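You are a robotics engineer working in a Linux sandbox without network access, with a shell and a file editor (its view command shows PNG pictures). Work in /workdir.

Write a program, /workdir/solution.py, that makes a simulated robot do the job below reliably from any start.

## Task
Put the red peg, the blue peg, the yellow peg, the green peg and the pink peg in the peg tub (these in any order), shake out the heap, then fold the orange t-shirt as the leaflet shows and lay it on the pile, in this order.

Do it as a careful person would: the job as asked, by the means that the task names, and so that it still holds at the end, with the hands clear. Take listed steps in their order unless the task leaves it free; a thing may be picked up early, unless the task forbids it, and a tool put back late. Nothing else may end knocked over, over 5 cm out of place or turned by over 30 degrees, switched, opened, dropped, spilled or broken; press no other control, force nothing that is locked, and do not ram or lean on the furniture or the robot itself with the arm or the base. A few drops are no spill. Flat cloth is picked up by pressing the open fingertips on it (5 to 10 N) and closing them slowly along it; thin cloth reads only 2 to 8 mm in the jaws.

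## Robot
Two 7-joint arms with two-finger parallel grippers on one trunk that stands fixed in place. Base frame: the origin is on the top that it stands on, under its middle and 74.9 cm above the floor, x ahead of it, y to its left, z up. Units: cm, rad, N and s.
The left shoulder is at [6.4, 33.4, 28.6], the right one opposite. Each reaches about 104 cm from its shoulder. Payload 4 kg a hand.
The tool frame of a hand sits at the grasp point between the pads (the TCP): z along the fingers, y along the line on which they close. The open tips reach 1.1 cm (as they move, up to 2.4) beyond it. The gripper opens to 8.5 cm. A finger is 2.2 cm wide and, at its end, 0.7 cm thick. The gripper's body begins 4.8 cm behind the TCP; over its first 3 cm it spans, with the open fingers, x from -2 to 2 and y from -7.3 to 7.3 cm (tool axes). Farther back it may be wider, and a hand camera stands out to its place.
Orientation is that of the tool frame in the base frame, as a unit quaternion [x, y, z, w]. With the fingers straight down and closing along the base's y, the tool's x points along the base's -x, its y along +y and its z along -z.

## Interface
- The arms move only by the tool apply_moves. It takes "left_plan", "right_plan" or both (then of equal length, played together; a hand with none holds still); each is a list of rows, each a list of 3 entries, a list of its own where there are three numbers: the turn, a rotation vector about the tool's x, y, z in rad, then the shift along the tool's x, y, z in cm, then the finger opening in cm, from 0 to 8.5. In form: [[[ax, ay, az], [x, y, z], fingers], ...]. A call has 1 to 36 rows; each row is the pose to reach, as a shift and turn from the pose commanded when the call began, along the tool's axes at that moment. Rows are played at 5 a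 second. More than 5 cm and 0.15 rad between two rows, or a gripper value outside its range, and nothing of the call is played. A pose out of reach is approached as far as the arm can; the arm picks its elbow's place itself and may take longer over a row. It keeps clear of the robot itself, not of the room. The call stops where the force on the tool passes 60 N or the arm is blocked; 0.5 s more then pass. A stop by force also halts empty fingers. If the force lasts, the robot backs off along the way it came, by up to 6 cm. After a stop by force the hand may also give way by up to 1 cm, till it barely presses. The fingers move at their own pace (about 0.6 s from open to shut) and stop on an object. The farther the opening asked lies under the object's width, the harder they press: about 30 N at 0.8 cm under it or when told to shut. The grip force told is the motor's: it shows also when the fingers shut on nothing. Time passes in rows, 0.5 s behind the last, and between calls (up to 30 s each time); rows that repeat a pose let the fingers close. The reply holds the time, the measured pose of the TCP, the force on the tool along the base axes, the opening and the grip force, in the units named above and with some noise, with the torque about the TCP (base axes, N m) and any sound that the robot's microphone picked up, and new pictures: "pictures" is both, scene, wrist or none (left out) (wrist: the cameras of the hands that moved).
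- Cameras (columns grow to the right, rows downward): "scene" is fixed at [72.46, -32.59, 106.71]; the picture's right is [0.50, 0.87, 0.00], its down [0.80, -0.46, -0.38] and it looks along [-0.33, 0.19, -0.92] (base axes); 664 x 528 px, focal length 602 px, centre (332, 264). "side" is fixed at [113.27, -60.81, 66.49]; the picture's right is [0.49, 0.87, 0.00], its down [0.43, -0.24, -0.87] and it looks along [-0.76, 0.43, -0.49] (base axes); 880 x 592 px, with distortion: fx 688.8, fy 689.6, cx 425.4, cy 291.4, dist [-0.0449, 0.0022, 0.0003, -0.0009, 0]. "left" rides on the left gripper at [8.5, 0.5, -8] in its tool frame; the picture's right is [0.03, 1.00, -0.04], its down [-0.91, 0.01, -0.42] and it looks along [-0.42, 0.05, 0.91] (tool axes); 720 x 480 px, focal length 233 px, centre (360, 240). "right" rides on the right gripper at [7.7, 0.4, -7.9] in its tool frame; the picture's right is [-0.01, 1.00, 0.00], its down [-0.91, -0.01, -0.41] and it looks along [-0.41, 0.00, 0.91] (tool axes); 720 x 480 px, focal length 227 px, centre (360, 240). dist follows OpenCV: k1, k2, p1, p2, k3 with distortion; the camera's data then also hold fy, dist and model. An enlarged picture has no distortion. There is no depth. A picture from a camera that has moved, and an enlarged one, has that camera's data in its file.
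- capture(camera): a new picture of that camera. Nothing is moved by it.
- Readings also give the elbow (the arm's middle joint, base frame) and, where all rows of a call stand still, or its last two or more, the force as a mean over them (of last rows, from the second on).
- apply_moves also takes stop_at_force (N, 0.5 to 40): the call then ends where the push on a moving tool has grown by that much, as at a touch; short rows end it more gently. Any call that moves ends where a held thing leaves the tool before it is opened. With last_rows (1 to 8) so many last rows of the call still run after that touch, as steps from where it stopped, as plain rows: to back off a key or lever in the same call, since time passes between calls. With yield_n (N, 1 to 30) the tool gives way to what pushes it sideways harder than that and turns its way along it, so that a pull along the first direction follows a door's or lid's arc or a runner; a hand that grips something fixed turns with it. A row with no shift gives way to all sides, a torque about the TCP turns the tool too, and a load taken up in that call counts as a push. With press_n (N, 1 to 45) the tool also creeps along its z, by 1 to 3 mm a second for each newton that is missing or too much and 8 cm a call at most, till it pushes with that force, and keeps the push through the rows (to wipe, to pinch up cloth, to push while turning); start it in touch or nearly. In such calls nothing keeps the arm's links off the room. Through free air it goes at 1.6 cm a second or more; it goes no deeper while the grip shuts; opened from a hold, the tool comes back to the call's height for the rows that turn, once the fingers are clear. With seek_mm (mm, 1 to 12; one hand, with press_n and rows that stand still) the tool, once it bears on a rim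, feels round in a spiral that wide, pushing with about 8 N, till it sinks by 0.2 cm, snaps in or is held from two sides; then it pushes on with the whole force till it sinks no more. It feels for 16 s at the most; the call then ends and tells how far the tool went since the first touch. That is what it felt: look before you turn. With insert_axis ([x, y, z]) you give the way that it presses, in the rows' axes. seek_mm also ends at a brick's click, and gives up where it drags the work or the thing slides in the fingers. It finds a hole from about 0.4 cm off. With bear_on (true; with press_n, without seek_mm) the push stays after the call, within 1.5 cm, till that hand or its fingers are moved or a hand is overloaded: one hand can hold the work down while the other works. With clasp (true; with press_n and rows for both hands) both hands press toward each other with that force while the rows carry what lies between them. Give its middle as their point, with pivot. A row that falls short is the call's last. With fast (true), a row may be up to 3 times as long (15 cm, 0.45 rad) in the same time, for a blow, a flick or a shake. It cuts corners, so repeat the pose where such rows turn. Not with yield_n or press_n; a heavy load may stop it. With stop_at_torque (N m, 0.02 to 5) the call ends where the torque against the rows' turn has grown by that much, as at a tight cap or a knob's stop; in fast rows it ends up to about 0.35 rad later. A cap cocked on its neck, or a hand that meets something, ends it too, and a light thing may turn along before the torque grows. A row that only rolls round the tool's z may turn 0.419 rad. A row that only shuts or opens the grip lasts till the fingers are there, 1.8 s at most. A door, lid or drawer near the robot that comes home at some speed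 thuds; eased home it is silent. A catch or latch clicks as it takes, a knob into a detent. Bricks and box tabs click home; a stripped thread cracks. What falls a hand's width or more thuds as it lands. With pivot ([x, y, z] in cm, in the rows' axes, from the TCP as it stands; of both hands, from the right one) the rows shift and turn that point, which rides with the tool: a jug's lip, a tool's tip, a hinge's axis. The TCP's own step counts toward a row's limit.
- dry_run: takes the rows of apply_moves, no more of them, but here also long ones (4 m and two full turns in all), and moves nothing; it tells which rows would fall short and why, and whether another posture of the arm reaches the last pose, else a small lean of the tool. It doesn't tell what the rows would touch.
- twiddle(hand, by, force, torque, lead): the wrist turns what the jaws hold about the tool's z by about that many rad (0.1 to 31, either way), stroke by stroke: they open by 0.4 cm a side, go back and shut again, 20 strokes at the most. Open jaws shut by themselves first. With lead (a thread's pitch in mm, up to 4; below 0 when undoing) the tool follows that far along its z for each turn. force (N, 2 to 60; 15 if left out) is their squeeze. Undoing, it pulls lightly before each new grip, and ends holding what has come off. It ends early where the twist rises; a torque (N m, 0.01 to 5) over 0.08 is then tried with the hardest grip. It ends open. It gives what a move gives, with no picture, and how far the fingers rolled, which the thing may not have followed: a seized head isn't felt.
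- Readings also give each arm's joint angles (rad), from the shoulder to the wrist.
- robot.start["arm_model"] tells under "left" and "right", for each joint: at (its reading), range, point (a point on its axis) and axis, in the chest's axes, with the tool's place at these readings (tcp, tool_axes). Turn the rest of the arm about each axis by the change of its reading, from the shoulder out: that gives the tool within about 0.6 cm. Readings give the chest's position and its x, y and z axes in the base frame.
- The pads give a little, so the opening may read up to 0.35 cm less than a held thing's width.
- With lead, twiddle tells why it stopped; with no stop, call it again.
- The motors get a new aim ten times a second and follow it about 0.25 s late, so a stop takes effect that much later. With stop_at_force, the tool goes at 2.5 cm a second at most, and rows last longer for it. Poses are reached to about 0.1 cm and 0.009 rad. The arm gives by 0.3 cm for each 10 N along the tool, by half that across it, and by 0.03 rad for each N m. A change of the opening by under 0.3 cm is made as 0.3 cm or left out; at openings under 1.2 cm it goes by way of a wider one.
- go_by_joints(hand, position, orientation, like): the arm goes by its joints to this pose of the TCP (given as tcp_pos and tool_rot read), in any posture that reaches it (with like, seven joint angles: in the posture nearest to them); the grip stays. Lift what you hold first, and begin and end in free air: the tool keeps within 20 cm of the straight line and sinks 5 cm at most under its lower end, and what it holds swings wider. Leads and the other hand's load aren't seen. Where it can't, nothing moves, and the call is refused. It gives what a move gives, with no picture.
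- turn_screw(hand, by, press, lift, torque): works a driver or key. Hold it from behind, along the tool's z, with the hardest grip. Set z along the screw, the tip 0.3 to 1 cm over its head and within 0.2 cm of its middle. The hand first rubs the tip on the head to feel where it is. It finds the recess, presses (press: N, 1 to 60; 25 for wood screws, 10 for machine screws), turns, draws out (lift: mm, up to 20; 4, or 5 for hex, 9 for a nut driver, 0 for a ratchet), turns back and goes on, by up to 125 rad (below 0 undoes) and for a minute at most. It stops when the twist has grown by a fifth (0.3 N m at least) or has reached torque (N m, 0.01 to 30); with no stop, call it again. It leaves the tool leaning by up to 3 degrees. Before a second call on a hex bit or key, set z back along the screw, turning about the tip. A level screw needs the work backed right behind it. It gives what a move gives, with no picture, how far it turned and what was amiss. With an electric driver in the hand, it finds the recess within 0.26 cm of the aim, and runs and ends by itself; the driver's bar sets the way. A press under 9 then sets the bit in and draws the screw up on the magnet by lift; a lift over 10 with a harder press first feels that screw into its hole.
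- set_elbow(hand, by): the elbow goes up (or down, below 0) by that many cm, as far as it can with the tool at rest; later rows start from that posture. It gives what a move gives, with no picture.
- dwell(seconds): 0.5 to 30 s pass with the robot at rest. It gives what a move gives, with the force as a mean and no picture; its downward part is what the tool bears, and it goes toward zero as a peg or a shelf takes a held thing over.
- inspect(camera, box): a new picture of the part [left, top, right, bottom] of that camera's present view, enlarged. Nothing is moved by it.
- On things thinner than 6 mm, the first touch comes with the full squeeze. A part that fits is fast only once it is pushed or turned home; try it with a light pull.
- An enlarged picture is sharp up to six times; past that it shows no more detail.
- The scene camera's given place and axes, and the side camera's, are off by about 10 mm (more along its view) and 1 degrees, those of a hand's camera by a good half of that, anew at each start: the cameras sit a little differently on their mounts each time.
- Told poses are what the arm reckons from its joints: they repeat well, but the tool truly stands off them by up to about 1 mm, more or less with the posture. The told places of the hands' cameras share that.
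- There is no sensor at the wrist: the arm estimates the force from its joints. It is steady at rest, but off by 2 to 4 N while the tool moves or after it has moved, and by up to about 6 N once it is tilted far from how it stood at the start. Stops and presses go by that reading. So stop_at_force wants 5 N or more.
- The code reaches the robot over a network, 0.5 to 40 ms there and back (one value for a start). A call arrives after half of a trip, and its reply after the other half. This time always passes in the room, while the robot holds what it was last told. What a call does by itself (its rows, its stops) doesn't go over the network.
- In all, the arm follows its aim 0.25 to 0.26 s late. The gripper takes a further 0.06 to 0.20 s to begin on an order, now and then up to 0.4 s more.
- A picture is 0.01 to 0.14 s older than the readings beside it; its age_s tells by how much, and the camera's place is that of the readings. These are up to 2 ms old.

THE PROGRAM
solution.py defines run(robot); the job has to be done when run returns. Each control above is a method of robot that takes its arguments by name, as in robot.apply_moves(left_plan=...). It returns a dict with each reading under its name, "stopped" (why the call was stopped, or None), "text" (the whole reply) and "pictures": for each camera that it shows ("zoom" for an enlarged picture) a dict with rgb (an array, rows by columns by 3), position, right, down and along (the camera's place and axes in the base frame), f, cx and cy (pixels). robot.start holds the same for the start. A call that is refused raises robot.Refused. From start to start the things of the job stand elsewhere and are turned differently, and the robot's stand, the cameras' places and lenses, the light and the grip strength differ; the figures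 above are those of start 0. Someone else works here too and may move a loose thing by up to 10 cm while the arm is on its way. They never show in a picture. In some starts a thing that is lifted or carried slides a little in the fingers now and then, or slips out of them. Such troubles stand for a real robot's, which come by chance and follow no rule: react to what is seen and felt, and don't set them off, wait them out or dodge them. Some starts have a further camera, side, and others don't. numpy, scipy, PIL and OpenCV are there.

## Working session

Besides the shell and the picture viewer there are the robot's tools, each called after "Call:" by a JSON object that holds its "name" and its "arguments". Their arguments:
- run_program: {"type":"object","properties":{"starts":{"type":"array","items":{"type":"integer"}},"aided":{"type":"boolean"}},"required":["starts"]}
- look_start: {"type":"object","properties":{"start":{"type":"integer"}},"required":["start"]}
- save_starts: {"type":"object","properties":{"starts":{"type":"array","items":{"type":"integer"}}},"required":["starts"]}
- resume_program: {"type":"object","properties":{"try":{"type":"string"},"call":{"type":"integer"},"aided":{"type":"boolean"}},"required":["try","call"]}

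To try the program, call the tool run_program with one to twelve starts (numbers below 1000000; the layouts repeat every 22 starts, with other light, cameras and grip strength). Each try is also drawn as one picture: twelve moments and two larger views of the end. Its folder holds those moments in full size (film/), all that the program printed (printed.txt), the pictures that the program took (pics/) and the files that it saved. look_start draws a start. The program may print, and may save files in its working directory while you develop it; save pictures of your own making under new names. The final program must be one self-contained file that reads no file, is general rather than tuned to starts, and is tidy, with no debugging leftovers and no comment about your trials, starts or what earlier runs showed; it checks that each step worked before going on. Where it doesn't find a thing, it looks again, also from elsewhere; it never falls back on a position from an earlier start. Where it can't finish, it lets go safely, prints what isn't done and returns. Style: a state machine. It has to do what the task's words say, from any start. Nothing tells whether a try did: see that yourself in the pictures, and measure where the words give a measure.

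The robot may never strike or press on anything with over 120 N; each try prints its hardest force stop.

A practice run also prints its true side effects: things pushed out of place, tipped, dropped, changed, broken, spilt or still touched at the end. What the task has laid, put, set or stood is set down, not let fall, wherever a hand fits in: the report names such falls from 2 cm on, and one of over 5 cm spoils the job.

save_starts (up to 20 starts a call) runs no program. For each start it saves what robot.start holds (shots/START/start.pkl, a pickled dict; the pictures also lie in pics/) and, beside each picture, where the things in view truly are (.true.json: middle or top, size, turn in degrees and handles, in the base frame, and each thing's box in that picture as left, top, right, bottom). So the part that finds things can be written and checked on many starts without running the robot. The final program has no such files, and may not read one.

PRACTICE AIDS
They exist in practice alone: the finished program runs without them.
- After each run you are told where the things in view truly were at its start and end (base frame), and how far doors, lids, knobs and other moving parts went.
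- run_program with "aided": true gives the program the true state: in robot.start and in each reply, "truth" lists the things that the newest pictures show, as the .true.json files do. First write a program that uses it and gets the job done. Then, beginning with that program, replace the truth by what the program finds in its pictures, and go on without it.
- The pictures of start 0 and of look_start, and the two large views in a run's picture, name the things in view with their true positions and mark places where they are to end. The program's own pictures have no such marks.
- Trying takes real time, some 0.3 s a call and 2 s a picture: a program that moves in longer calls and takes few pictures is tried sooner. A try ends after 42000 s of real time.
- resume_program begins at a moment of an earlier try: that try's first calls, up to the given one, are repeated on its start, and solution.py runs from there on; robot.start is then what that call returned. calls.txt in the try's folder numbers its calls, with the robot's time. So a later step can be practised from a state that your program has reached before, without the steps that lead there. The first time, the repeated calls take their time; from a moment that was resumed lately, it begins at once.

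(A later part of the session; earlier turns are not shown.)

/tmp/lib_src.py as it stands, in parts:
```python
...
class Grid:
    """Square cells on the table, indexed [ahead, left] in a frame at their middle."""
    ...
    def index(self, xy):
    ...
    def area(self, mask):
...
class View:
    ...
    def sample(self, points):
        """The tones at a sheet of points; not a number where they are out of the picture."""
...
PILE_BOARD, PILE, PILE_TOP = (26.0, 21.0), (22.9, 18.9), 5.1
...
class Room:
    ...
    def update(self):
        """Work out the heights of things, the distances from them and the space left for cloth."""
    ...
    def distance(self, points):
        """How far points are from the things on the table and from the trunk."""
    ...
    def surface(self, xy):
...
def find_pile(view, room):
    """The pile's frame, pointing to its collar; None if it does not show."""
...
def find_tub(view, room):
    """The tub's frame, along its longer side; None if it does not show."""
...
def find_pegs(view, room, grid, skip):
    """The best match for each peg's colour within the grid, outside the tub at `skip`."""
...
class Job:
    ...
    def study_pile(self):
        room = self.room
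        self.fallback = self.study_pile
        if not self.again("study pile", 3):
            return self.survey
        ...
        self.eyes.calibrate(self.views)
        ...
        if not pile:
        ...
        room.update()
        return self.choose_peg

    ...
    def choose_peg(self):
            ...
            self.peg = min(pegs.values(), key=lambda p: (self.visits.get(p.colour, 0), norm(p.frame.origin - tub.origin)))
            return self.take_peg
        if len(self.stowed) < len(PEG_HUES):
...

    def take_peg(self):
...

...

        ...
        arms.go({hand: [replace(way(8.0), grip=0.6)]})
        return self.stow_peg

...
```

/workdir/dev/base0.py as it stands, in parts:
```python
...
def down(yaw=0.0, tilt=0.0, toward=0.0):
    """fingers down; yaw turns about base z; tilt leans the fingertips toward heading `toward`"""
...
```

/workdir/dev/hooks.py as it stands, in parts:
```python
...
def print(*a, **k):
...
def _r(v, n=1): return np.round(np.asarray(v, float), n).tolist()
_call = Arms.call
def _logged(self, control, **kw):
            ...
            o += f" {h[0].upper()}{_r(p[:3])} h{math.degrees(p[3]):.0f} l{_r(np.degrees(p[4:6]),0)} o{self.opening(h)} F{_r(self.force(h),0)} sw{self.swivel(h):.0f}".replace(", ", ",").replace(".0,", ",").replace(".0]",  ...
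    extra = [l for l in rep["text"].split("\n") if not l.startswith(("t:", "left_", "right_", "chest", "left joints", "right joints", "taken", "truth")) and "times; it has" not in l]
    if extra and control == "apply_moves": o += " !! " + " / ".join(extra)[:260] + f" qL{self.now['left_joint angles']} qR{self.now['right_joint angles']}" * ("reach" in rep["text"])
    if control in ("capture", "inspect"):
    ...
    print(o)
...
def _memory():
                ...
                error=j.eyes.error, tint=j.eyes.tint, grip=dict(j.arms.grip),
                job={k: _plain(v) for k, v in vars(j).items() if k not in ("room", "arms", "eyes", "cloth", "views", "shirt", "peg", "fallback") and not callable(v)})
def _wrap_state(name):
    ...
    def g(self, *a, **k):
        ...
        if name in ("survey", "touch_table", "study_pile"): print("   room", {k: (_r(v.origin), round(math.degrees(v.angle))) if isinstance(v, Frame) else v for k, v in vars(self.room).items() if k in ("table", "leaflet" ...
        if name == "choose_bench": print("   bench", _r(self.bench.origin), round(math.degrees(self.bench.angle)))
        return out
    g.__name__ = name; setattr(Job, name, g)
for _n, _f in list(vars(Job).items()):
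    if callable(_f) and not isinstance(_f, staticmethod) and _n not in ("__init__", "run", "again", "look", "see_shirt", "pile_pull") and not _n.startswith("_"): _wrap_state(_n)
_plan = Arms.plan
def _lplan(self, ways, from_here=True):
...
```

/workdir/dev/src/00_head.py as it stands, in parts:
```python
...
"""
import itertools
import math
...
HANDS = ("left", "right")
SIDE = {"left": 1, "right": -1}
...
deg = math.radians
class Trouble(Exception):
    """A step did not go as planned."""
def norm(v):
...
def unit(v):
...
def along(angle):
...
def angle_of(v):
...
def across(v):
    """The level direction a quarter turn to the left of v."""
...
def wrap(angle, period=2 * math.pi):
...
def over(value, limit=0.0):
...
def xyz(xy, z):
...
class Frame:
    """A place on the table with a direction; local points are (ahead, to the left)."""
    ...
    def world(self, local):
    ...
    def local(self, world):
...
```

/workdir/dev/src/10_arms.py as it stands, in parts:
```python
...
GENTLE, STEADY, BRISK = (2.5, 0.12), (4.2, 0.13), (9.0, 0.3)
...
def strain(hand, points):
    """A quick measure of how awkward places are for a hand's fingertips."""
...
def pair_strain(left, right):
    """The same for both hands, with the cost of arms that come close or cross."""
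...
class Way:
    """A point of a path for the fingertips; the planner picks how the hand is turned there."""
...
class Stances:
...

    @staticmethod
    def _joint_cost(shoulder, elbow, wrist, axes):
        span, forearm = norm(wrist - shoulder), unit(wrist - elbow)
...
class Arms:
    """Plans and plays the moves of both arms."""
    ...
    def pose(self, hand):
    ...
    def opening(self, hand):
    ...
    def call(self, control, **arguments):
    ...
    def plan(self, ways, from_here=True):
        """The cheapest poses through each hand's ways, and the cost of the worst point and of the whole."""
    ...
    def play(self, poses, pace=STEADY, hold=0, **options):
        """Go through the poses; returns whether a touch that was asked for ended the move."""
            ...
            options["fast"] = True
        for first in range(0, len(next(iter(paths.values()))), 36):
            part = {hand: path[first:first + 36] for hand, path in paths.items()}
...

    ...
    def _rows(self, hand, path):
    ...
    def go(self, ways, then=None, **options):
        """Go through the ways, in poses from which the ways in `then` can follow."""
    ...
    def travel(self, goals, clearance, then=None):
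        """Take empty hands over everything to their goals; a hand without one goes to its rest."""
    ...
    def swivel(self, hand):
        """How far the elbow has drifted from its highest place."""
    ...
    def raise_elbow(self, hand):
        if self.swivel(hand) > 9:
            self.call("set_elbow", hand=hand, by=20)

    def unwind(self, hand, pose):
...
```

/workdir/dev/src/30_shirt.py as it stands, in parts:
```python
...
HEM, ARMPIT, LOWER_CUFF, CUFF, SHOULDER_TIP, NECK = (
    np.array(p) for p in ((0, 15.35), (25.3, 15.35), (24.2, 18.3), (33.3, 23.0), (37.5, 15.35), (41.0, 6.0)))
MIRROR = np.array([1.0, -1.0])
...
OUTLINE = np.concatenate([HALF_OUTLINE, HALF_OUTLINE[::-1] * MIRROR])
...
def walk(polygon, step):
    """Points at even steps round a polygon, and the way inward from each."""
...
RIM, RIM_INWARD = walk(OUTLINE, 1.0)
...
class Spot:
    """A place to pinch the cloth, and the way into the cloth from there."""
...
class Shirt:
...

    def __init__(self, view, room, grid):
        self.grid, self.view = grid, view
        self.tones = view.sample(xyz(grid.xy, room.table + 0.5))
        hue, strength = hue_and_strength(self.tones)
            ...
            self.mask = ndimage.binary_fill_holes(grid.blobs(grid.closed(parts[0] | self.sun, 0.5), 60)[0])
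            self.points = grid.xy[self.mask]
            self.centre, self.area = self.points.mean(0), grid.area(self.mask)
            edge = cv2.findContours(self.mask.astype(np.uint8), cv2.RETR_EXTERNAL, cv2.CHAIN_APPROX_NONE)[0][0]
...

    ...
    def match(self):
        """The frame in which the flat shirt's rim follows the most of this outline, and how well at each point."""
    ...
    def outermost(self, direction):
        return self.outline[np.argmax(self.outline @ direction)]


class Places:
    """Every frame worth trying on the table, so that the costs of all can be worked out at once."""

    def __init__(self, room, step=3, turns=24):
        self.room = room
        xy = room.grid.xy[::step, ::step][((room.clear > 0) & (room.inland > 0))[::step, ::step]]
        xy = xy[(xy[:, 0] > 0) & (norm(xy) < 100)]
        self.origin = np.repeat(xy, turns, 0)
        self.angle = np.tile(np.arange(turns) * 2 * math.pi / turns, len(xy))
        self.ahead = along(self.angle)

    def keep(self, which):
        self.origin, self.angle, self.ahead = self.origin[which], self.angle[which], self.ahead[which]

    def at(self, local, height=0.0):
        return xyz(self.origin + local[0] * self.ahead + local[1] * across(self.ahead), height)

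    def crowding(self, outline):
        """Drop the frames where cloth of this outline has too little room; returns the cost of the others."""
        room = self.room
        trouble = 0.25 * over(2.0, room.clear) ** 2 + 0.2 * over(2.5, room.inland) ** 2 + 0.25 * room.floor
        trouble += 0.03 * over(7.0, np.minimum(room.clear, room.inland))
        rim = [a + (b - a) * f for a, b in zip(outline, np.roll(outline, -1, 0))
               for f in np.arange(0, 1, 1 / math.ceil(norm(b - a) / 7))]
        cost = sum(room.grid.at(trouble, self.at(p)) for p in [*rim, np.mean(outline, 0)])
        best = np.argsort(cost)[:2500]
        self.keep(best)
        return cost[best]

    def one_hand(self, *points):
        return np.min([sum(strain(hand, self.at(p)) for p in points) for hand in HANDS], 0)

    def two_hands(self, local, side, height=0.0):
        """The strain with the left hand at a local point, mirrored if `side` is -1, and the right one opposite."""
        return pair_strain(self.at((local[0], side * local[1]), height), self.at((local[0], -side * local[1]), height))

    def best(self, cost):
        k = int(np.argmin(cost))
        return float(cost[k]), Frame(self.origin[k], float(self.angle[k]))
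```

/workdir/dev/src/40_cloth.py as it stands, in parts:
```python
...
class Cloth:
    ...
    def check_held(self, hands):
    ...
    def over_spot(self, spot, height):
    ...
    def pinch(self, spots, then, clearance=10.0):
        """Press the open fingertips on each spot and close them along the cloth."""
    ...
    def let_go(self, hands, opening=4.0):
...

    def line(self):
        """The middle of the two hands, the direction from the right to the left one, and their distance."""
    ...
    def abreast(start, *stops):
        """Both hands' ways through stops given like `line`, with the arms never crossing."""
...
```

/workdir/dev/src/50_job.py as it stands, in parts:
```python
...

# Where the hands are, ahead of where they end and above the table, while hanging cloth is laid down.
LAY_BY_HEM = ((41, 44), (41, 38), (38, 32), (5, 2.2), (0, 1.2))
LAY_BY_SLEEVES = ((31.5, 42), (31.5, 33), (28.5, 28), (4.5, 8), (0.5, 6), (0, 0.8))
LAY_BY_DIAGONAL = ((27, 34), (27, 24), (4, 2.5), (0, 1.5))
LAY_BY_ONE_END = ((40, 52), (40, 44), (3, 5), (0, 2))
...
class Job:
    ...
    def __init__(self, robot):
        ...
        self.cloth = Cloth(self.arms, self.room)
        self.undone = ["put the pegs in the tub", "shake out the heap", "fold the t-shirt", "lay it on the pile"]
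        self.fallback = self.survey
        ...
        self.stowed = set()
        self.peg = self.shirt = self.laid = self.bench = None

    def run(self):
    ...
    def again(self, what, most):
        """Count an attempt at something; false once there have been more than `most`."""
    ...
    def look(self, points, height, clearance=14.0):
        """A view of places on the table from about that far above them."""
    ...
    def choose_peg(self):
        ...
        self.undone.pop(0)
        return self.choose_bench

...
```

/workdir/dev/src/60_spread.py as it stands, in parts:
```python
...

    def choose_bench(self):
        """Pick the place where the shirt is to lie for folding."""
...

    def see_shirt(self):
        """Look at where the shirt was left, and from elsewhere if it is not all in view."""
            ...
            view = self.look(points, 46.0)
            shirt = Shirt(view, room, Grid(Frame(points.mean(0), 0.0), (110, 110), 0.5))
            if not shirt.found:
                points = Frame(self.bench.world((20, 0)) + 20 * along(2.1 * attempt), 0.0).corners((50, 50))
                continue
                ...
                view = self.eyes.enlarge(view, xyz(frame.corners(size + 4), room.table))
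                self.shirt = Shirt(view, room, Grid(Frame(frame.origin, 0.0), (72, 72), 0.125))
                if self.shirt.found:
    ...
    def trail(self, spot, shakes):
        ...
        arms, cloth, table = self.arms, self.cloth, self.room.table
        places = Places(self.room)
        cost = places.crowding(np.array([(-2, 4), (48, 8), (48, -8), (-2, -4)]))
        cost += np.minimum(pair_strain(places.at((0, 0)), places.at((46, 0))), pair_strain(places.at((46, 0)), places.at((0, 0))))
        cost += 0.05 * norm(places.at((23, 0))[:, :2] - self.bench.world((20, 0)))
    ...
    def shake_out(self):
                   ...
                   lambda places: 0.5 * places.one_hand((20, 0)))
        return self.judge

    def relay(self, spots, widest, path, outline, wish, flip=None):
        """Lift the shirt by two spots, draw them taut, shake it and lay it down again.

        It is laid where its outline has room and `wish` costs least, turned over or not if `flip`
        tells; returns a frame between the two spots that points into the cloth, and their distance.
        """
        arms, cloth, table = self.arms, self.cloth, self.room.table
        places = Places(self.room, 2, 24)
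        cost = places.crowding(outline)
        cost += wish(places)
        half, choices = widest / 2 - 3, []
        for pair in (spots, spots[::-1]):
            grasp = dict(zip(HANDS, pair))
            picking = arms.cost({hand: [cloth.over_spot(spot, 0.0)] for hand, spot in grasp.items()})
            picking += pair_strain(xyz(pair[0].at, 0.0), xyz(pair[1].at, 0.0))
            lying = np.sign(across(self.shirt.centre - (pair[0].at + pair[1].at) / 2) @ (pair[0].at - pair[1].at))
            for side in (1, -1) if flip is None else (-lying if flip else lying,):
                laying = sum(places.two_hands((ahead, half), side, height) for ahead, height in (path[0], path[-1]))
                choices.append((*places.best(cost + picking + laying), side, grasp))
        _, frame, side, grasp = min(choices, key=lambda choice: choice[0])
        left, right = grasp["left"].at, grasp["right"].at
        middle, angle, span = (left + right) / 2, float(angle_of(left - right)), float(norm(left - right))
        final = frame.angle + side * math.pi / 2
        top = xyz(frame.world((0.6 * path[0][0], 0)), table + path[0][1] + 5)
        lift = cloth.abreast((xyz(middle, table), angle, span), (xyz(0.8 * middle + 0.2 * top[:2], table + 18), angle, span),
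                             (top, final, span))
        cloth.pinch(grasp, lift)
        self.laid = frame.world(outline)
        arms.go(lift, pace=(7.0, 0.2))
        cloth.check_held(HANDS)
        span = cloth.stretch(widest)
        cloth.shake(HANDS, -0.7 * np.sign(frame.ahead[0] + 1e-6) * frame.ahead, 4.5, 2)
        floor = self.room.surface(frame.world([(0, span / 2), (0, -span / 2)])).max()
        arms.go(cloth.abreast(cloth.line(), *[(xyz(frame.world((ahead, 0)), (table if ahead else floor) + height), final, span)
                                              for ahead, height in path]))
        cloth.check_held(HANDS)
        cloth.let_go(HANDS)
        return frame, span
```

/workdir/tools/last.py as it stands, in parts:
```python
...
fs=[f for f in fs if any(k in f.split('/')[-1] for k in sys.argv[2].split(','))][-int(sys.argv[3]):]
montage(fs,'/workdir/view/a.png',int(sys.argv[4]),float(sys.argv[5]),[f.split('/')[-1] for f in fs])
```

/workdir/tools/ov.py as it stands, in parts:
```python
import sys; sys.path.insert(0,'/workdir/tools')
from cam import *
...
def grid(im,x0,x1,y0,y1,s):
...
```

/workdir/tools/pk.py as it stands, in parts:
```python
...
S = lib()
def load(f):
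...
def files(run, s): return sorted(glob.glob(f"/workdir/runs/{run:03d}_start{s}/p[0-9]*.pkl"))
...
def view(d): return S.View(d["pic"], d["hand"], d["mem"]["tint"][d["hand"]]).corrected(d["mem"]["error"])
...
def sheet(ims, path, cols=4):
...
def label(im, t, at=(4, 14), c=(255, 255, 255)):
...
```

```bash
cd /workdir && git init -q 2>/dev/null; git add dev tools build.sh 2>/dev/null; git commit -qm "wip" 2>/dev/null; python3 - <<'EOF'
p='dev/src/30_shirt.py'; s=open(p).read()
i=s.index('class Places:')
s=s[:i]+'''class Places:
    """Many frames on the table, so that the costs of all can be worked out at once."""

    def __init__(self, origin, angle):
        self.origin, self.angle = np.reshape(origin, (-1, 2)), np.ravel(angle)
        self.ahead = along(self.angle)

    @classmethod
    def roomy(cls, room, outline):
        """The frames within reach in which cloth of this outline has the most room."""
        xy = room.grid.xy[::2, ::2][((room.clear > 0) & (room.inland > 0))[::2, ::2]]
        xy = xy[(xy[:, 0] > 0) & (norm(xy) < 96)]
        every = cls(np.repeat(xy, 36, 0), np.tile(np.radians(np.arange(0, 360, 10)), len(xy)))
        cost = every.crowding(room, outline) + sum(every.one_hand(point) for point in outline[::len(outline) // 4])
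        best = np.argsort(cost)[:4000]
        return cls(every.origin[best], every.angle[best])

    def at(self, local, height=0.0):
        return xyz(self.origin + local[0] * self.ahead + local[1] * across(self.ahead), height)

    def crowding(self, room, outline):
        """The cost of too little room for this outline."""
        trouble = 0.25 * over(2.0, room.clear) ** 2 + 0.2 * over(2.5, room.inland) ** 2 + 0.6 * room.floor
        trouble += 0.03 * over(7.0, np.minimum(room.clear, room.inland))
        rim = walk(outline, 5.0)[0]
        return sum(room.grid.at(trouble, self.at(p)) for p in [*rim, *(rim[::3] + rim.mean(0)) / 2, rim.mean(0)])

    def one_hand(self, *points):
        return np.min([sum(strain(hand, self.at(p)) for p in points) for hand in HANDS], 0)

    def two_hands(self, local, side, height=0.0):
        """The strain with the left hand at a local point, mirrored if `side` is -1, and the right one opposite."""
        return pair_strain(self.at((local[0], side * local[1]), height), self.at((local[0], -side * local[1]), height))

    def frame(self, k):
        return Frame(self.origin[k], float(self.angle[k]))

    def best(self, cost):
        return float(np.min(cost)), self.frame(np.argmin(cost))

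'''
s=s.replace('''    def __init__(self, view, room, grid):
        self.grid, self.view = grid, view
        self.tones = view.sample(xyz(grid.xy, room.table + 0.5))''','''    def __init__(self, view, room, grid, height=0.5):
        self.grid = grid
        self.tones = view.sample(xyz(grid.xy, room.table + height))''')
s=s.replace('''        return self.outline[np.argmax(self.outline @ direction)]
''','''        return self.outline[np.argmax(self.outline @ direction)]

    def corners(self, frame, angle):
        """The outermost points at that angle to the left and to the right of a frame's direction."""
        return np.array([self.outermost(along(frame.angle + side * angle)) for side in (1, -1)])

    def edge(self, start, direction):
        """Where the cloth ends on the way from a point within it."""
        ray = start + np.arange(0, 40, 0.1)[:, None] * direction
        return ray[np.argmin(self.grid.at(self.mask, ray))]

    def rectangle(self, angle):
        """The rectangle that follows the straight parts of the outline, pointing about that way, and its size."""
        frame = Frame(self.centre, angle + wrap(self.grid.rectangle(self.mask)[0].angle - angle, math.pi / 2))
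        for _ in range(2):
            spans = np.linspace(-0.33, 0.33, 9)[:, None] * np.ptp(frame.local(self.outline), axis=0)
            left, right = (frame.local([self.edge(frame.world((v, 0)), s * frame.left) for v in spans[:, 0]]) for s in (1, -1))
            top, bottom = (frame.local([self.edge(frame.world((0, u)), s * frame.ahead) for u in spans[:, 1]]) for s in (1, -1))
            high, low = np.array([top[:, 0].max(), left[:, 1].mean()]), np.array([bottom[:, 0].mean(), right[:, 1].mean()])
            frame = Frame(frame.world((high + low) / 2), frame.angle + np.polyfit(*(left + right).T, 1)[0])
        return frame, high - low
''')
open(p,'w').write(s)

p='dev/src/40_cloth.py'; s=open(p).read()
s=s.replace('''    def line(self):''','''    def swing(self, spot, target, height):
        """The ways of a pinched edge as it is folded over to a target."""
        start, level = spot.at + 0.3 * spot.opening * spot.inward, self.room.surface(spot.at)
        length = norm(target - start)
        ways = []
        for t in (0.17, 0.35, 0.55, 0.78, 1.0):
            share = 0.3 * (1 - math.cos(math.pi * t)) + 0.4 * t
            z = level + share * (self.room.table + height - level) + (0.36 * length + 0.5) * math.sin(math.pi * t)
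            ways.append(Way(xyz(start + share * (target - start), z), 0.0, float(angle_of(spot.inward)),
                            min(spot.slack + deg(15), deg(90)), deg(56), deg(32 if t < 1 else 16)))
        return ways

    def folders(self, folds):
        """The cost of making these folds at once, and which hand is to make which."""
        choices = []
        for hands in itertools.permutations(HANDS, len(folds)):
            ways = {hand: [self.over_spot(fold[0], 0.0), *self.swing(*fold)[2::2]] for hand, fold in zip(hands, folds)}
            choices.append((self.arms.cost(ways), dict(zip(hands, folds))))
        return min(choices, key=lambda choice: choice[0])

    def fold(self, folds):
        """Each hand pinches its spot, carries it over to its target and lets go at its height."""
        ways = {hand: self.swing(*fold) for hand, fold in folds.items()}
        self.pinch({hand: fold[0] for hand, fold in folds.items()}, ways)
        self.arms.go(ways, pace=(3.2, 0.13))
        self.check_held(folds)
        self.let_go(folds, 3.5)

    def line(self):''')
open(p,'w').write(s)

p='dev/src/10_arms.py'; s=open(p).read()
i=s.index('        for first in range(0, len(next(iter(paths.values()))), 36):'); j=s.index('    @staticmethod\n    def _within')
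s=s[:i]+'''        done, setbacks = 0, 0
        while done < len(next(iter(paths.values()))):
            part = {hand: path[done:done + 36] for hand, path in paths.items()}
            reply = self.call("apply_moves", pictures="none", **options,
                              **{hand + "_plan": self._rows(hand, path) for hand, path in part.items()})
            self.grip.update({hand: float(path[-1, 6]) for hand, path in part.items()})
            slipped = "left the tool" in (reply["stopped"] or "")
            if reply["stopped"] and not slipped:
                if "stop_at_force" in options:
                    return True
                raise Trouble(f"a move was stopped: {reply['stopped']}")
            misses = np.max([norm((path - self.pose(hand))[:, :6] * [1, 1, 1, 0, 5, 5]) for hand, path in part.items()], 0)
            if not slipped and (misses[-1] < 1.5 or "press_n" in options):
                done += 36
                continue
            if slipped and any(self.opening(hand) < self.grip[hand] + 0.08 for hand in part if self.grip[hand] < 2):
                raise Trouble("what was held left the fingers")
            if setbacks > 2 or not (slipped or any([self.raise_elbow(hand) for hand in part])):
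                raise Trouble("a move fell short")
            done, setbacks = done + int(misses.argmin()), setbacks + 1
        return False

'''+s[j:]
s=s.replace('''        if self.swivel(hand) > 9:
            self.call("set_elbow", hand=hand, by=20)
''','''        drifted = self.swivel(hand) > 9
        if drifted:
            self.call("set_elbow", hand=hand, by=20)
        return drifted
''')
open(p,'w').write(s)

p='dev/src/50_job.py'; s=open(p).read()
s=s.replace('''# Where the hands are, ahead of where they end and above the table, while hanging cloth is laid down.
LAY_BY_HEM = ((41, 44), (41, 38), (38, 32), (5, 2.2), (0, 1.2))
LAY_BY_SLEEVES = ((31.5, 42), (31.5, 33), (28.5, 28), (4.5, 8), (0.5, 6), (0, 0.8))
''','''# How far ahead in its frame, and how high, the hands are while hanging cloth is laid down.
LAY_BY_HEM = ((42.5, 44), (42.5, 38), (39.5, 32), (6.5, 2.2), (1.5, 1.2))
LAY_BY_SLEEVES = ((1, 42), (1, 33), (4, 28), (28, 8), (32, 6), (32.5, 0.8))
LAY_ON_PILE = ((13.5, 25), (13.5, 21), (9, 17.7), (-5.8, 4.2), (-8.8, 1.2))
''')
s=s.replace('''        self.peg = self.shirt = self.laid = self.bench = None
''','''        self.peg = self.shirt = self.laid = self.frame = self.layout = self.home = None
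''')
s=s.replace("return self.choose_bench","return self.plan_layout")
open(p,'w').write(s)
p='dev/src/00_head.py'; s=open(p).read()
s=s.replace("import itertools","import copy\nimport itertools"); open(p,'w').write(s)
EOF
cat > dev/src/35_layout.py <<'EOF'

FOLDED, CARRY = (22.5, 18.6), 6.6
ANOTHER_LAY = 3.0


def pile_holds():
    """The pairs of points, in the pile's frame, at which the left and the right hand could clasp its board."""
    for axis, side, offset in itertools.product((0, 1), (1, -1), (-1, 0, 1)):
        out, beside = np.eye(2)[axis], np.eye(2)[1 - axis]
        yield offset * (PILE_BOARD[1 - axis] / 2 - 3.5) * beside + np.outer([side, -side], out) * (PILE_BOARD[axis] / 2 + 0.7)


class Layout:
    """Where the shirt is best folded, and where the pile should stand while the shirt is laid on it.

    A side of 1 means that the left hand works on the left of the frame in question.
    """

    def __init__(self, room):
        self.room = room
        self.stands = self.pile_stands()
        places = Places.roomy(room, OUTLINE)
        cost = self.folding(places)
        self.benches = {side: places.best(cost + places.two_hands(CUFF, side) + places.two_hands((2, 21), side, 40))
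                        for side in (1, -1)}
        self.middle = min(self.benches.values(), key=lambda bench: bench[0])[1].world((20, 0))

    def pile_stands(self):
        """The places to which the pile could be slid, with their cost and the hands' side there, the best first."""
        pile, rest = self.room.pile, copy.copy(self.room)
        rest.pile = None
        rest.update()
        x, y, turn = (a.ravel() for a in np.mgrid[-36:37:3, -36:37:3, -60:61:15])
        stands, start = Places(pile.origin + np.c_[x, y], pile.angle + np.radians(turn)), Places(pile.origin, pile.angle)
        halfway = Places((stands.origin + pile.origin) / 2, (stands.angle + pile.angle) / 2)
        board = Frame(np.zeros(2), 0.0).corners(np.add(PILE_BOARD, 4))
        sliding = np.min([sum(pair_strain(p.at(left), p.at(right)) for p in (start, stands)) for left, right in pile_holds()], 0)
        sliding = 0.5 * sliding + 2 * (stands.crowding(rest, board) + halfway.crowding(rest, board))
        sliding = np.where(np.hypot(x, y) + np.abs(turn) > 0, sliding + 1.0 + 0.04 * np.hypot(x, y) + 0.012 * np.abs(turn), 0)
        found = []
        for side in (1, -1):
            cost = sliding + 2 * (stands.two_hands((14, CARRY), side, 30) + stands.two_hands((-9, CARRY), side, 6))
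            found += [(cost[k], stands.frame(k), side) for k in np.argsort(cost)[:400]]
        return sorted(found, key=lambda stand: stand[0])

    def in_the_way(self, stand, points):
        """Whether the pile would meet any of these points (the last axis but one) on its way to a stand."""
        pile = self.room.pile
        if norm(stand.origin - pile.origin) + abs(stand.angle - pile.angle) < 0.01:
            return np.zeros(points.shape[:-2], bool)
        frames = (stand, Frame((stand.origin + pile.origin) / 2, (stand.angle + pile.angle) / 2))
        return np.any([(np.abs(f.local(points)) < np.add(PILE_BOARD, 4) / 2).all(-1).any(-1) for f in frames], 0)

    def folding(self, places):
        """The cost of folding the shirt in these frames and of taking it to the pile from there."""
        cost = 2 * places.crowding(self.room, OUTLINE)
        for point, mirror in itertools.product((HEM, CUFF), (1, MIRROR)):
            cost += 0.5 * places.one_hand(point * mirror, (point[0], 0))
        cost += 2 * np.min([places.two_hands((1, 6), s) + places.two_hands((36, 6), s) for s in (1, -1)], 0)
        packet = np.stack([places.at(p)[:, :2] for p in itertools.product((18, 30, 42), (-10, 0, 10))], 1)
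        lifting = {side: 2 * places.two_hands((20, CARRY), -side) for side in (1, -1)}
        return cost + np.min([more + lifting[side] + 30 * self.in_the_way(stand, packet)
                              for more, stand, side in self.stands[:30] + self.stands[30::5]], 0)

    def moving_on(self, places):
        """The cost of taking the shirt by its sleeves from these frames to a better one, and of folding it there."""
        return ANOTHER_LAY + np.min([places.two_hands(CUFF, side) + cost for side, (cost, _) in self.benches.items()], 0)

EOF
python3 - <<'EOF'
p='/workdir/dev/src/60_spread.py'; s=open(p).read()
i=s.index('    def choose_bench'); j=s.index('    def see_shirt')
s=s[:i]+'''    def plan_layout(self):
        self.layout = Layout(self.room)
        self.laid = Frame(self.room.heap, 0.0).corners((34, 34))
        self.fallback = self.shake_out
        return self.shake_out

'''+s[j:]
s=s.replace('def see_shirt(self):','def see_shirt(self, height=0.5):').replace("(110, 110), 0.5))","(110, 110), 0.5), height)").replace("(72, 72), 0.125))","(72, 72), 0.125), height)")
s=s.replace("self.bench.world((20, 0))","self.layout.middle")
s=s.replace('''        places = Places(self.room)
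        cost = places.crowding(np.array([(-2, 4), (48, 8), (48, -8), (-2, -4)]))
''','''        outline = np.array([(-2, 4), (48, 8), (48, -8), (-2, -4)])
        places = Places.roomy(self.room, outline)
        cost = places.crowding(self.room, outline)
''')
s=s.replace('''        return self.judge

    def relay''','''        return self.judge

    def judge(self):
        """See how the shirt lies, and what brings it nearer to lying flat and face down where it can be folded."""
        self.fallback = self.judge
        shirt = self.see_shirt()
        frame, follows = shirt.match()
        self.frame, here = frame, Places(frame.origin, frame.angle)
        hem_off, cuffs_off = (norm(frame.local(shirt.corners(frame, deg(angle))) - [corner, corner * MIRROR]).max()
                              for angle, corner in ((135, HEM), (60, CUFF)))
        body = shirt.grid.at(shirt.mask, frame.world(np.stack(np.mgrid[2:31, -13:14], -1))).mean()
        sleeves = min(shirt.grid.at(shirt.mask, frame.world(np.stack(np.mgrid[27:34, 16:20], -1) * m)).mean() for m in (1, MIRROR))
        self.measures = dict(hem=follows[RIM[:, 0] < 0.1].sum(), all=follows.sum(), hem_off=hem_off, cuffs_off=cuffs_off, body=body, sleeves=sleeves, area=shirt.area, sun=shirt.grid.area(shirt.sun), fold=self.layout.folding(here)[0], move=self.layout.moving_on(here)[0])  # DEV
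        if body > 0.97 and hem_off < 3 and cuffs_off < 4.5 and sleeves > 0.6 and shirt.area > 1230 and not shirt.face_up:
            if self.layout.folding(here)[0] < self.layout.moving_on(here)[0] + 4 or not self.again("move the shirt", 2):
                return self.fold_sides
        if not self.again("lay", 14):
            return self.stop
        if body > 0.88 and not shirt.face_up and self.again("sleeves in a row", 3):
            return self.lay_by_sleeves
        if follows[RIM[:, 0] < 0.1].sum() > 8 and follows.sum() > 24 and self.again("hems in a row", 3):
            return self.lay_by_hem
        if follows[RIM[:, 0] > 24].sum() > 30 and cuffs_off < 6 and self.again("sleeves in a row", 3):
            return self.lay_by_sleeves
        self.visits["hems in a row"] = self.visits["sleeves in a row"] = 0
        return self.shake_out

    def lay_by_hem(self):
        shirt = self.shirt
        self.visits["sleeves in a row"] = 0
        self.relay([shirt.spot(corner) for corner in shirt.corners(self.frame, deg(135))], 31.0, LAY_BY_HEM,
                   np.array([(0, 15), (43, 16), (43, -16), (0, -15)]), self.layout.moving_on, shirt.face_up)
        return self.judge

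    def lay_by_sleeves(self):
        shirt, layout = self.shirt, self.layout
        self.visits["hems in a row"] = 0
        self.relay([shirt.spot(corner) for corner in shirt.corners(self.frame, deg(55))], 47.0, LAY_BY_SLEEVES, OUTLINE,
                   lambda places: np.minimum(layout.folding(places), layout.moving_on(places)), False)
        return self.judge

    def relay''')
s=s.replace('''        It is laid where its outline has room and `wish` costs least, turned over or not if `flip`
        tells; returns a frame between the two spots that points into the cloth, and their distance.
        """''','''        It is laid where its outline has room and `wish` costs least, turned over or not if `flip` tells.
        """''')
s=s.replace('''        places = Places(self.room, 2, 24)
        cost = places.crowding(outline)
        cost += wish(places)
        half, choices = widest / 2 - 3, []''','''        places = Places.roomy(self.room, outline)
        cost = places.crowding(self.room, outline) + wish(places)
        (first, highest), (last, _) = path[0], path[-1]
        half, choices = widest / 2 - 3, []''')
s=s.replace('''            lying = np.sign(across(self.shirt.centre - (pair[0].at + pair[1].at) / 2) @ (pair[0].at - pair[1].at))''','''            lying = np.sign((first - last) * across(self.shirt.centre - pair[1].at) @ (pair[0].at - pair[1].at))''')
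s=s.replace("frame.world((0.6 * path[0][0], 0)), table + path[0][1] + 5)","frame.world((0.6 * first + 0.4 * last, 0)), table + highest + 5)")
s=s.replace('''        floor = self.room.surface(frame.world([(0, span / 2), (0, -span / 2)])).max()
        arms.go(cloth.abreast(cloth.line(), *[(xyz(frame.world((ahead, 0)), (table if ahead else floor) + height), final, span)
                                              for ahead, height in path]))''','''        floor = self.room.surface(frame.world([(last, span / 2), (last, -span / 2)])).max()
        arms.go(cloth.abreast(cloth.line(), *[(xyz(frame.world((ahead, 0)), max(table + height, floor + 0.8)), final, span)
                                              for ahead, height in path]))''')
s=s.replace('''        cloth.let_go(HANDS)
        return frame, span
''','''        cloth.let_go(HANDS)
''')
open(p,'w').write(s)
p='/workdir/dev/src/30_shirt.py'; s=open(p).read()
s=s.replace('''            self.points = grid.xy[self.mask]
''','''            self.points, self.face_up = grid.xy[self.mask], grid.area(self.sun) > 3
''')
open(p,'w').write(s)
EOF
cat > dev/src/70_fold.py <<'EOF'
    # ---- folding

    def fold_sides(self):
        """Fold each side over by its hem corner and its cuff; the hem end comes out a little narrower."""
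        cloth, frame = self.cloth, self.frame
        if "shake out the heap" in self.undone:
            self.undone.remove("shake out the heap")
        if not self.again("fold", 4):
            return self.stop
        for k, side in enumerate((1, -1)):
            shirt = self.see_shirt() if k else self.shirt
            folds = []
            for angle, crease, height in ((60, FOLDED[1] / 2, 1.0 + 0.6 * k), (135, FOLDED[1] / 2 - 1.3, 0.9)):
                spot = shirt.spot(shirt.corners(frame, deg(angle))[k])
                ahead, left = frame.local(spot.at + 0.3 * spot.opening * spot.inward)
                folds.append((spot, frame.world((ahead, 2 * side * crease - left)), height))
            together, singly = cloth.folders(folds), [cloth.folders([fold]) for fold in folds]
            for _, work in [together] if together[0] < singly[0][0] + singly[1][0] + 6 else singly:
                cloth.fold(work)
        return self.fold_hem

    def fold_hem(self):
        """Check the strip that the sides have left, and fold its hem up to the collar."""
        shirt = self.see_shirt()
        frame, size = shirt.rectangle(self.frame.angle)
        self.measures = dict(length=size[0], width=size[1], most=np.ptp(frame.local(shirt.outline)[:, 1]), off=self.frame.local(frame.origin)[1])  # DEV
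        if np.ptp(frame.local(shirt.outline)[:, 1]) > FOLDED[1] + 5 or size[1] < FOLDED[1] - 4:
            return self.shake_out
        crease, folds = size[0] / 2 - FOLDED[0] - 0.8, []
        for left in (6.2, -6.2):
            spot = Spot(shirt.edge(frame.world((0, left)), -frame.ahead) + 0.9 * frame.ahead, frame.ahead, 3.8, deg(30), 0.1)
            ahead = frame.local(spot.at)[0] + 0.3 * spot.opening
            folds.append((spot, frame.world((2 * crease - ahead, left)), 1.6))
        self.cloth.fold(self.cloth.folders(folds)[1])
        self.frame = frame
        self.laid = frame.world([(-4, 13), (25, 13), (25, -13), (-4, -13)])
        return self.check_packet

    def check_packet(self):
        """Check the folded shirt, and choose where the pile is to stand to take it."""
        self.fallback = self.check_packet
        shirt = self.see_shirt(0.8)
        self.frame, size = shirt.rectangle(self.frame.angle)
        self.measures = dict(length=size[0], width=size[1], most=np.ptp(self.frame.local(shirt.outline)[:, 1]))  # DEV
        if np.abs(size - FOLDED).max() > 4:
            return self.shake_out
        return self.fetch_pile

    # ---- the pile

    def see_pile(self):
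        for height in (36.0, 44.0, 52.0):
            pile = find_pile(self.look(self.room.pile.corners((36, 32)), height, 16.0), self.room)
            if pile:
                self.room.pile = Frame(pile.origin, self.room.pile.angle + wrap(pile.angle - self.room.pile.angle, math.pi))
                self.room.update()
                return
        raise Trouble("the pile is not to be seen")

    def slide_pile(self, goal):
        """Clasp the pile's board between the shut hands and slide it to a goal."""
        arms, room = self.arms, self.room
        start = room.pile
        turn = wrap(goal.angle - start.angle)
        shares = np.linspace(0, 1, 2 + int(abs(turn) / deg(16)))
        frames = [Frame(start.origin + s * (goal.origin - start.origin), start.angle + s * turn) for s in shares]

        def ways(hold, stops, gap=0.0, height=0.35):
            out = unit(hold[0] - hold[1])
            return {hand: [Way(xyz(f.world(point + SIDE[hand] * gap * out), room.table + height), 0.0, f.angle + angle_of(out),
                               tilt=deg(63), turn=turn * shares[1] * (f is not start)) for f in stops]
                    for hand, point in zip(HANDS, hold)}

        likely = sorted(pile_holds(), key=lambda hold: sum(pair_strain(*xyz(f.world(hold), 0.0)) for f in (start, goal)))
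        hold = min(likely[:4], key=lambda hold: arms.cost(ways(hold, frames)))
        beside, onward = ways(hold, [start], 2.0), ways(hold, frames[1:])
        arms.travel({hand: path[0] for hand, path in ways(hold, [start], 3.0, 8.0).items()}, 14.0,
                    {hand: beside[hand] + onward[hand] for hand in HANDS})
        arms.go({hand: beside[hand] + ways(hold, [start], 0.8)[hand] for hand in HANDS}, onward, pace=GENTLE)
        poses = arms.plan(ways(hold, frames[1:], 0.8))[0]
        arms.play({hand: [arms.pose(hand)] * 6 + list(poses[hand]) for hand in HANDS}, (2.0, 0.08), clasp=True, press_n=10)
        middle, angle, _ = self.cloth.line()
        angle -= angle_of(hold[0] - hold[1])
        room.pile = Frame(Frame(middle[:2], angle).world(-hold.mean(0)), start.angle + wrap(angle - start.angle))
        room.update()
        arms.go({hand: ways(hold, [room.pile], 2.0)[hand] + ways(hold, [room.pile], 3.0, 9.0)[hand] for hand in HANDS})

    def carry(self, spots, pile, level):
        """The ways of the hands that lift the folded shirt by its closed end, and those that lay it on a pile."""
        left, right = (spots[hand].at + 0.3 * spots[hand].opening * spots[hand].inward for hand in HANDS)
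        middle, angle, span, ahead = (left + right) / 2, float(angle_of(left - right)), norm(left - right), spots["left"].inward
        side = np.sign(across(ahead) @ (left - right)) * (1 if level else -1)
        top = self.room.table + PILE_TOP
        stops = [(xyz(middle + v * ahead, self.room.table + level + z), angle, span)
                 for v, z in ((0, 0), (4.5, 8), (13, 19), (14, LAY_ON_PILE[0][1] + PILE_TOP - level))]
        stops += [(xyz(pile.world((v, 0)), top + z), pile.angle + side * math.pi / 2, span) for v, z in LAY_ON_PILE]
        ways = self.cloth.abreast(*stops)
        for path in ways.values():
            path[-1] = replace(path[-1], jaws=pile.angle, slack=deg(45), cant=deg(16))
        return ways

    def closed_end(self, side, level=0.0):
        """The spots at which the hands take the folded shirt."""
        frame = self.frame
        return {hand: Spot(self.shirt.edge(frame.world((0, SIDE[hand] * side * CARRY)), -frame.ahead) + frame.ahead,
                           frame.ahead, 5.5, deg(30), level + 0.2) for hand in HANDS}

    def carrying_cost(self, side, pile):
        spots = self.closed_end(-side)
        return self.arms.cost({hand: [self.cloth.over_spot(spots[hand], 0.0), *path[:-4], path[-1]]
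                               for hand, path in self.carry(spots, pile, 0.0).items()})

    def fetch_pile(self):
        """Slide the pile to where both hands can lay the shirt on it, if they can't where it stands."""
        self.see_pile()
        pile = self.room.pile
        self.home = self.home or pile
        stands = [stand for stand in self.layout.pile_stands() if not self.layout.in_the_way(stand[1], self.shirt.outline[::20])]
        best = {(round(stand.angle, 2), side): (cost, stand, side) for cost, stand, side in reversed(stands)}
        _, stand, _ = min(sorted(best.values(), key=lambda choice: choice[0])[:5] or [(0.0, pile, 1)],
                          key=lambda choice: 2 * choice[0] + self.carrying_cost(choice[2], choice[1]))
        if norm(stand.origin - pile.origin) + abs(stand.angle - pile.angle) > 0.01:
            self.slide_pile(stand)
            self.see_pile()
        return self.lay_on_pile

    def lay_on_pile(self):
        """Lift the folded shirt by its closed end and lay it down the other way, so that it is turned over."""
        cloth, pile = self.cloth, self.room.pile
        self.frame = self.see_shirt(0.8).rectangle(self.frame.angle)[0]
        spots = self.closed_end(-min((1, -1), key=lambda side: self.carrying_cost(side, pile)))
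        ways = self.carry(spots, pile, 0.0)
        cloth.pinch(spots, ways)
        self.laid = pile.corners((32, 28))
        self.arms.go(ways, pace=(3.0, 0.12))
        cloth.check_held(HANDS)
        cloth.let_go(HANDS, 4.5)
        return self.check_pile

    def check_pile(self):
        pile = self.room.pile
        frame, size = self.see_shirt(PILE_TOP + 0.8).rectangle(pile.angle)
        self.measures = dict(length=size[0], width=size[1], dv=pile.local(frame.origin)[0], du=pile.local(frame.origin)[1], turn=math.degrees(frame.angle - pile.angle))  # DEV
        return self.return_pile

    def return_pile(self):
        pile = self.room.pile
        if norm(pile.origin - self.home.origin) > 2 or abs(wrap(pile.angle - self.home.angle)) > deg(8):
            self.slide_pile(self.home)
        self.laid = self.room.pile.corners((32, 28))
        self.see_shirt(PILE_TOP + 0.8)
        self.undone = []
        return self.stop
EOF
python3 - <<'EOF'
p='/workdir/dev/hooks.py'; s=open(p).read()
s=s.replace('''"taken", "truth"))''','''"taken", "truth", "stops so far"))''')
s=s.replace('''" / ".join(extra)[:260]''','''_short(" / ".join(extra))[:200]''')
s=s.replace('''_call = Arms.call''','''def _short(t):
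    for a, b in (("the force on the tool changed by as much as was asked; the commanded pose now lies on the row's line, as far along as the tool got", "TOUCH"), (", approached as far as the arm can", ""), (" (1 is at the shoulder)", ""), ("; the commanded pose is now the measured one", ""), (" (the readings are from after the stop)", "")): t = t.replace(a, b)
    return t
_call = Arms.call''')
s=s.replace('''        if name == "choose_bench": print("   bench", _r(self.bench.origin), round(math.degrees(self.bench.angle)))
''','''        if name == "plan_layout": print("   bench", {s: (round(c, 1), _r(f.origin), round(math.degrees(f.angle))) for s, (c, f) in self.layout.benches.items()})
        if name in ("see_pile", "slide_pile"): t = _S["truth"].get("folded cream t-shirt", {}); print("   pile", _r(self.room.pile.origin), round(math.degrees(self.room.pile.angle), 1), "true", t.get("centre"), t.get("yaw"))
''')
s=s.replace('''"pile_pull")''','''"carry", "closed_end", "carrying_cost")''')
s=s.replace('''"peg", "fallback")''','''"peg", "fallback", "layout")''')
s=s.replace('''_plan = Arms.plan''','''Job.measures = property(None, lambda self, m: print(f"   M c{_S['n']}", _S.get("state"), " ".join(f"{k}={float(v):.3g}" if abs(float(v)) < 100 else f"{k}={v:.0f}" for k, v in m.items()), "at", _r(self.frame.origin, 0), round(math.degrees(self.frame.angle)) % 360, "open", _S["truth"].get("orange t-shirt", {}).get("lies_open")))
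_plan = Arms.plan''')
open(p,'w').write(s)
EOF
cat > /tmp/l.py <<'EOF'
import sys,time; sys.path.insert(0,'/workdir/tools')
from pk import *
ims=[]
for s in (0,3,4,5,6,7,8,9,10,13,21,17):
    d=load(files(26,s)[9]); r=room(d); t=time.time(); L=S.Layout(r); t=time.time()-t
    im=np.zeros(r.grid.shape+(3,),np.uint8); im[r.top]=(0,90,0); im[r.floor>0]=(150,120,60); im[r.heights>0]=(200,200,200)
    im=cv2.resize(im[::-1,::-1],None,fx=2.5,fy=2.5,interpolation=cv2.INTER_NEAREST)
    px=lambda P: np.rint((189.5-r.grid.index(P))[...,::-1]*2.5).astype(np.int32)
    txt=str(s)
    for side,c in ((1,(255,140,0)),(-1,(0,200,255))):
        cost,f=L.benches[side]; cv2.polylines(im,[px(f.world(S.OUTLINE))],True,c,1)
        here=S.Places(f.origin,f.angle); pk=f.world(list(S.itertools.product((18,30,42),(-10,0,10))))
        st=min(L.stands,key=lambda k:k[0]+2*here.two_hands((20,6.6),-k[2])[0]+30*L.in_the_way(k[1],pk))
        cv2.polylines(im,[px(st[1].corners(S.PILE_BOARD)),px(st[1].world([(0,0),(13,0)]))],True,c,1); txt+=f" {cost:.1f}/{st[0]:.1f}"
    for p in S.POSTS: cv2.circle(im,tuple(px(np.array(p)).tolist()),12,(90,90,90),-1)
    im=im[60:380,80:390].copy(); label(im,txt+f" {t:.1f}s"); ims.append(im)
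sheet(ims,'/workdir/view/a.png',4)
EOF
python3 /tmp/l.py
```

```text
/workdir/view/a.png (960, 1240, 3)
```

View /workdir/view/a.png

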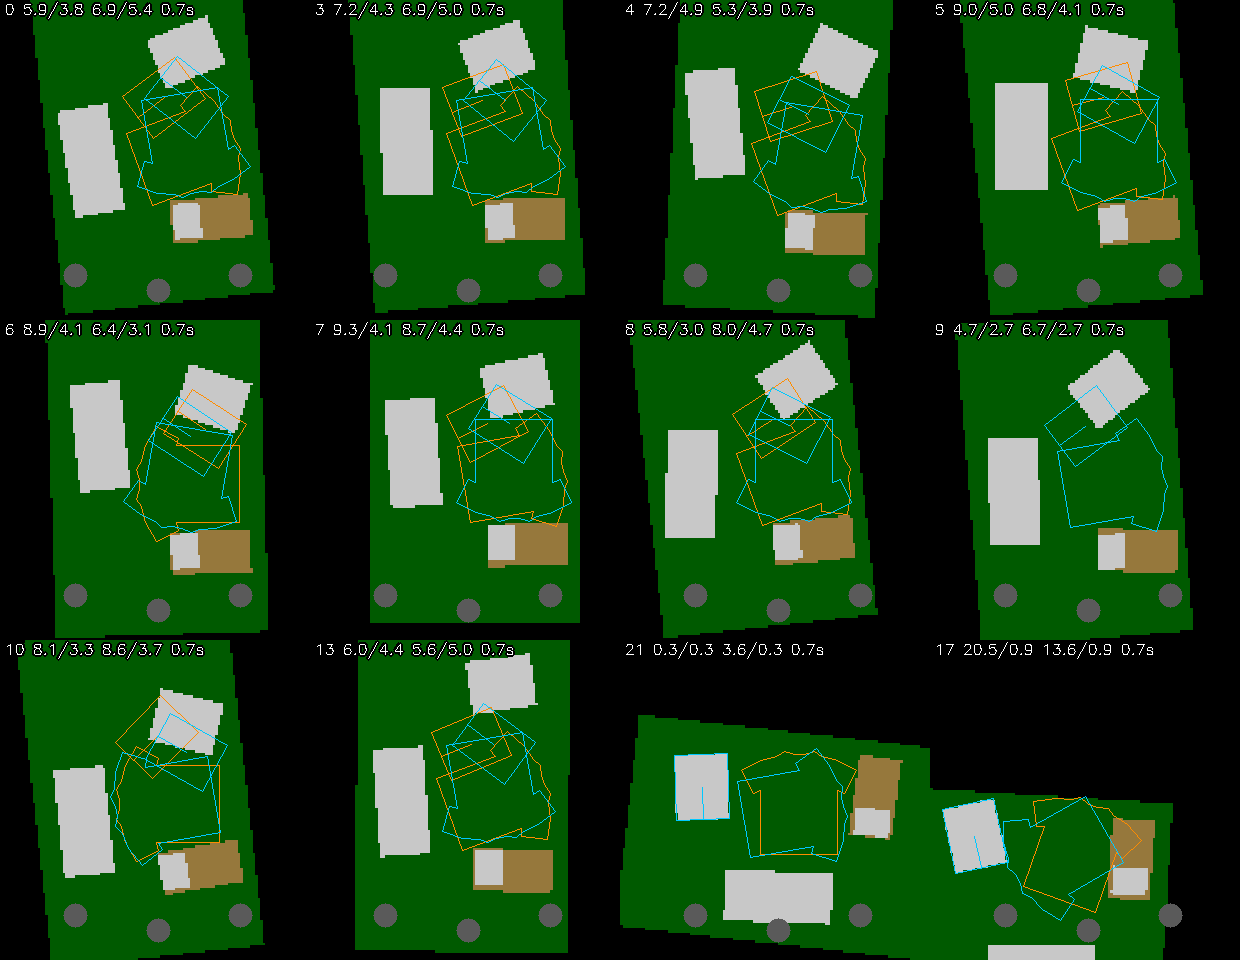

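```bash
cd /workdir && cat > /tmp/p.py <<'EOF'
import sys,time; sys.path.insert(0,'/workdir/tools')
from pk import *
run=int(sys.argv[1]); show=[]
for s in map(int,sys.argv[2:]):
    out=[]
    for f in files(run,s):
        d=load(f)
        if d['state'] not in('choose_peg','take_peg','stow_peg'): continue
        r=room(d); v=view(d); T=d['truth']; tub=T['peg tub']['centre']
        left={k[:-4]:t for k,t in T.items() if k.endswith(' peg') and S.norm(np.subtract(t['centre'],tub)[:2])>6.5}
        o=''
        if d['state']!='take_peg':
            tb=S.find_tub(v,r)
            if tb is None: o+=' notub'
            elif S.norm(tb.origin-tub[:2])>0.45: o+=f" tub{np.round(tb.origin-tub[:2],1)}"
        if d['state']=='choose_peg':
            pegs=S.find_pegs(v,r,S.Grid(r.board,(76,66),0.2),skip=tb or r.tub)
            o+=''.join(' miss:'+c for c in left if c not in pegs)
        elif d['state']=='take_peg':
            if not left: continue
            tip=v.position+v.axes[2]*19; c=min(left,key=lambda c:S.norm(tip[:2]-left[c]['centre'][:2]))
            pegs=S.find_pegs(v,r,S.Grid(S.Frame(np.array(left[c]['centre'][:2]),0.),(30,30),0.1),skip=r.tub)
            if c not in pegs: o+=' miss:'+c
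            pegs={k:p for k,p in pegs.items() if k==c}
        else: pegs={}
        for c,p in pegs.items():
            if c not in left or S.norm(p.frame.origin-left[c]['centre'][:2])>3: o+=f' false:{c}{np.round(p.frame.origin)}'
            elif d['state']=='take_peg':
                e=S.Frame(np.array(left[c]['centre'][:2]),np.radians(left[c]['yaw'])).local(p.frame.origin)
                if abs(e).max()>0.45: o+=f' {c}{np.round(e,1)}L{p.length:.1f}'
        if o: out.append(f[-7:-4]+d['state'][0]+o)
    print(s,'; '.join(out)[:700])
EOF
python3 /tmp/p.py 26 0 3 4 5 6 7 8 9 10 13 21 17
```

```text
0 020c miss:yellow; 023t miss:red; 025c miss:yellow; 039c miss:yellow; 055c miss:yellow; 070c miss:yellow; 072t miss:red; 074c miss:yellow; 076t miss:red; 078c miss:yellow; 081t miss:red; 084c miss:yellow; 087t miss:red; 090c miss:yellow; 093t miss:red; 095c miss:yellow; 097t miss:red; 099c miss:yellow; 102t miss:red; 104c miss:yellow; 106t miss:red; 108c miss:yellow; 110t miss:red; 112c miss:yellow; 115t miss:red; 117c miss:yellow
3 
4 020c miss:yellow miss:pink; 037c miss:yellow miss:pink; 053t yellow[-1.9  0.2]L4.1; 065c miss:pink
5 021c miss:yellow; 036c miss:yellow; 052t miss:yellow; 054c miss:yellow; 056t miss:pink; 086t miss:yellow; 088c miss:yellow; 092t yellow[-1.7  0. ]L3.8
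6 080s tub[-0.1  0.5]; 099s tub[-0.   0.6]
7 036c false:blue[-5.  8.]; 050c false:blue[-4.  7.]; 064c false:blue[-5.  7.]; 079c false:blue[-5.  7.]; 098c false:blue[-4.  8.]; 112c false:blue[-5.  7.]; 122c false:blue[-5.  7.]; 130c false:blue[-5.  8.]; 138c false:blue[-5.  7.]; 146c false:blue[-5.  7.]; 154c false:blue[-4.  7.]; 162c false:blue[-5.  7.]
8 
9 058s tub[-0.1  0.5]; 064c false:yellow[ 17. -40.]; 066t green[0.6 0.2]L7.6; 076c false:yellow[  9. -41.]; 078t miss:pink; 080c false:yellow[ 10. -41.]; 082t green[0.7 0. ]L7.5; 094c false:yellow[ 10. -41.]; 096t miss:pink; 098c false:yellow[ 10. -41.]; 106c false:yellow[  9. -41.]; 108t miss:pink; 110c false:yellow[ 10. -41.]; 118c false:yellow[  9. -41.]; 120t pink[-1.7 -0. ]L3.7; 134c false:yellow[  9. -41.]; 142c false:yellow[  9. -41.]; 150c false:yellow[ 10. -41.]; 158c false:yellow[ 10. -41.]
10 083t green[0.5 0.1]L8.8; 085t green[0.5 0. ]L8.9
13 071s tub[-0.2  0.4]; 085s tub[-0.2  0.4]
21 047t miss:yellow; 051t green[ 0.7 -0.1]L7.9; 080t miss:yellow; 100t miss:yellow; 104t miss:yellow; 109t miss:yellow; 113t miss:yellow; 117t miss:yellow; 121t miss:yellow
17 067t miss:pink; 083t miss:pink; 087t green[ 0.5 -0. ]L8.2; 101t miss:pink; 105t miss:pink; 109t miss:pink; 113t miss:pink; 117t miss:pink; 121t miss:pink; 125t miss:pink
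```

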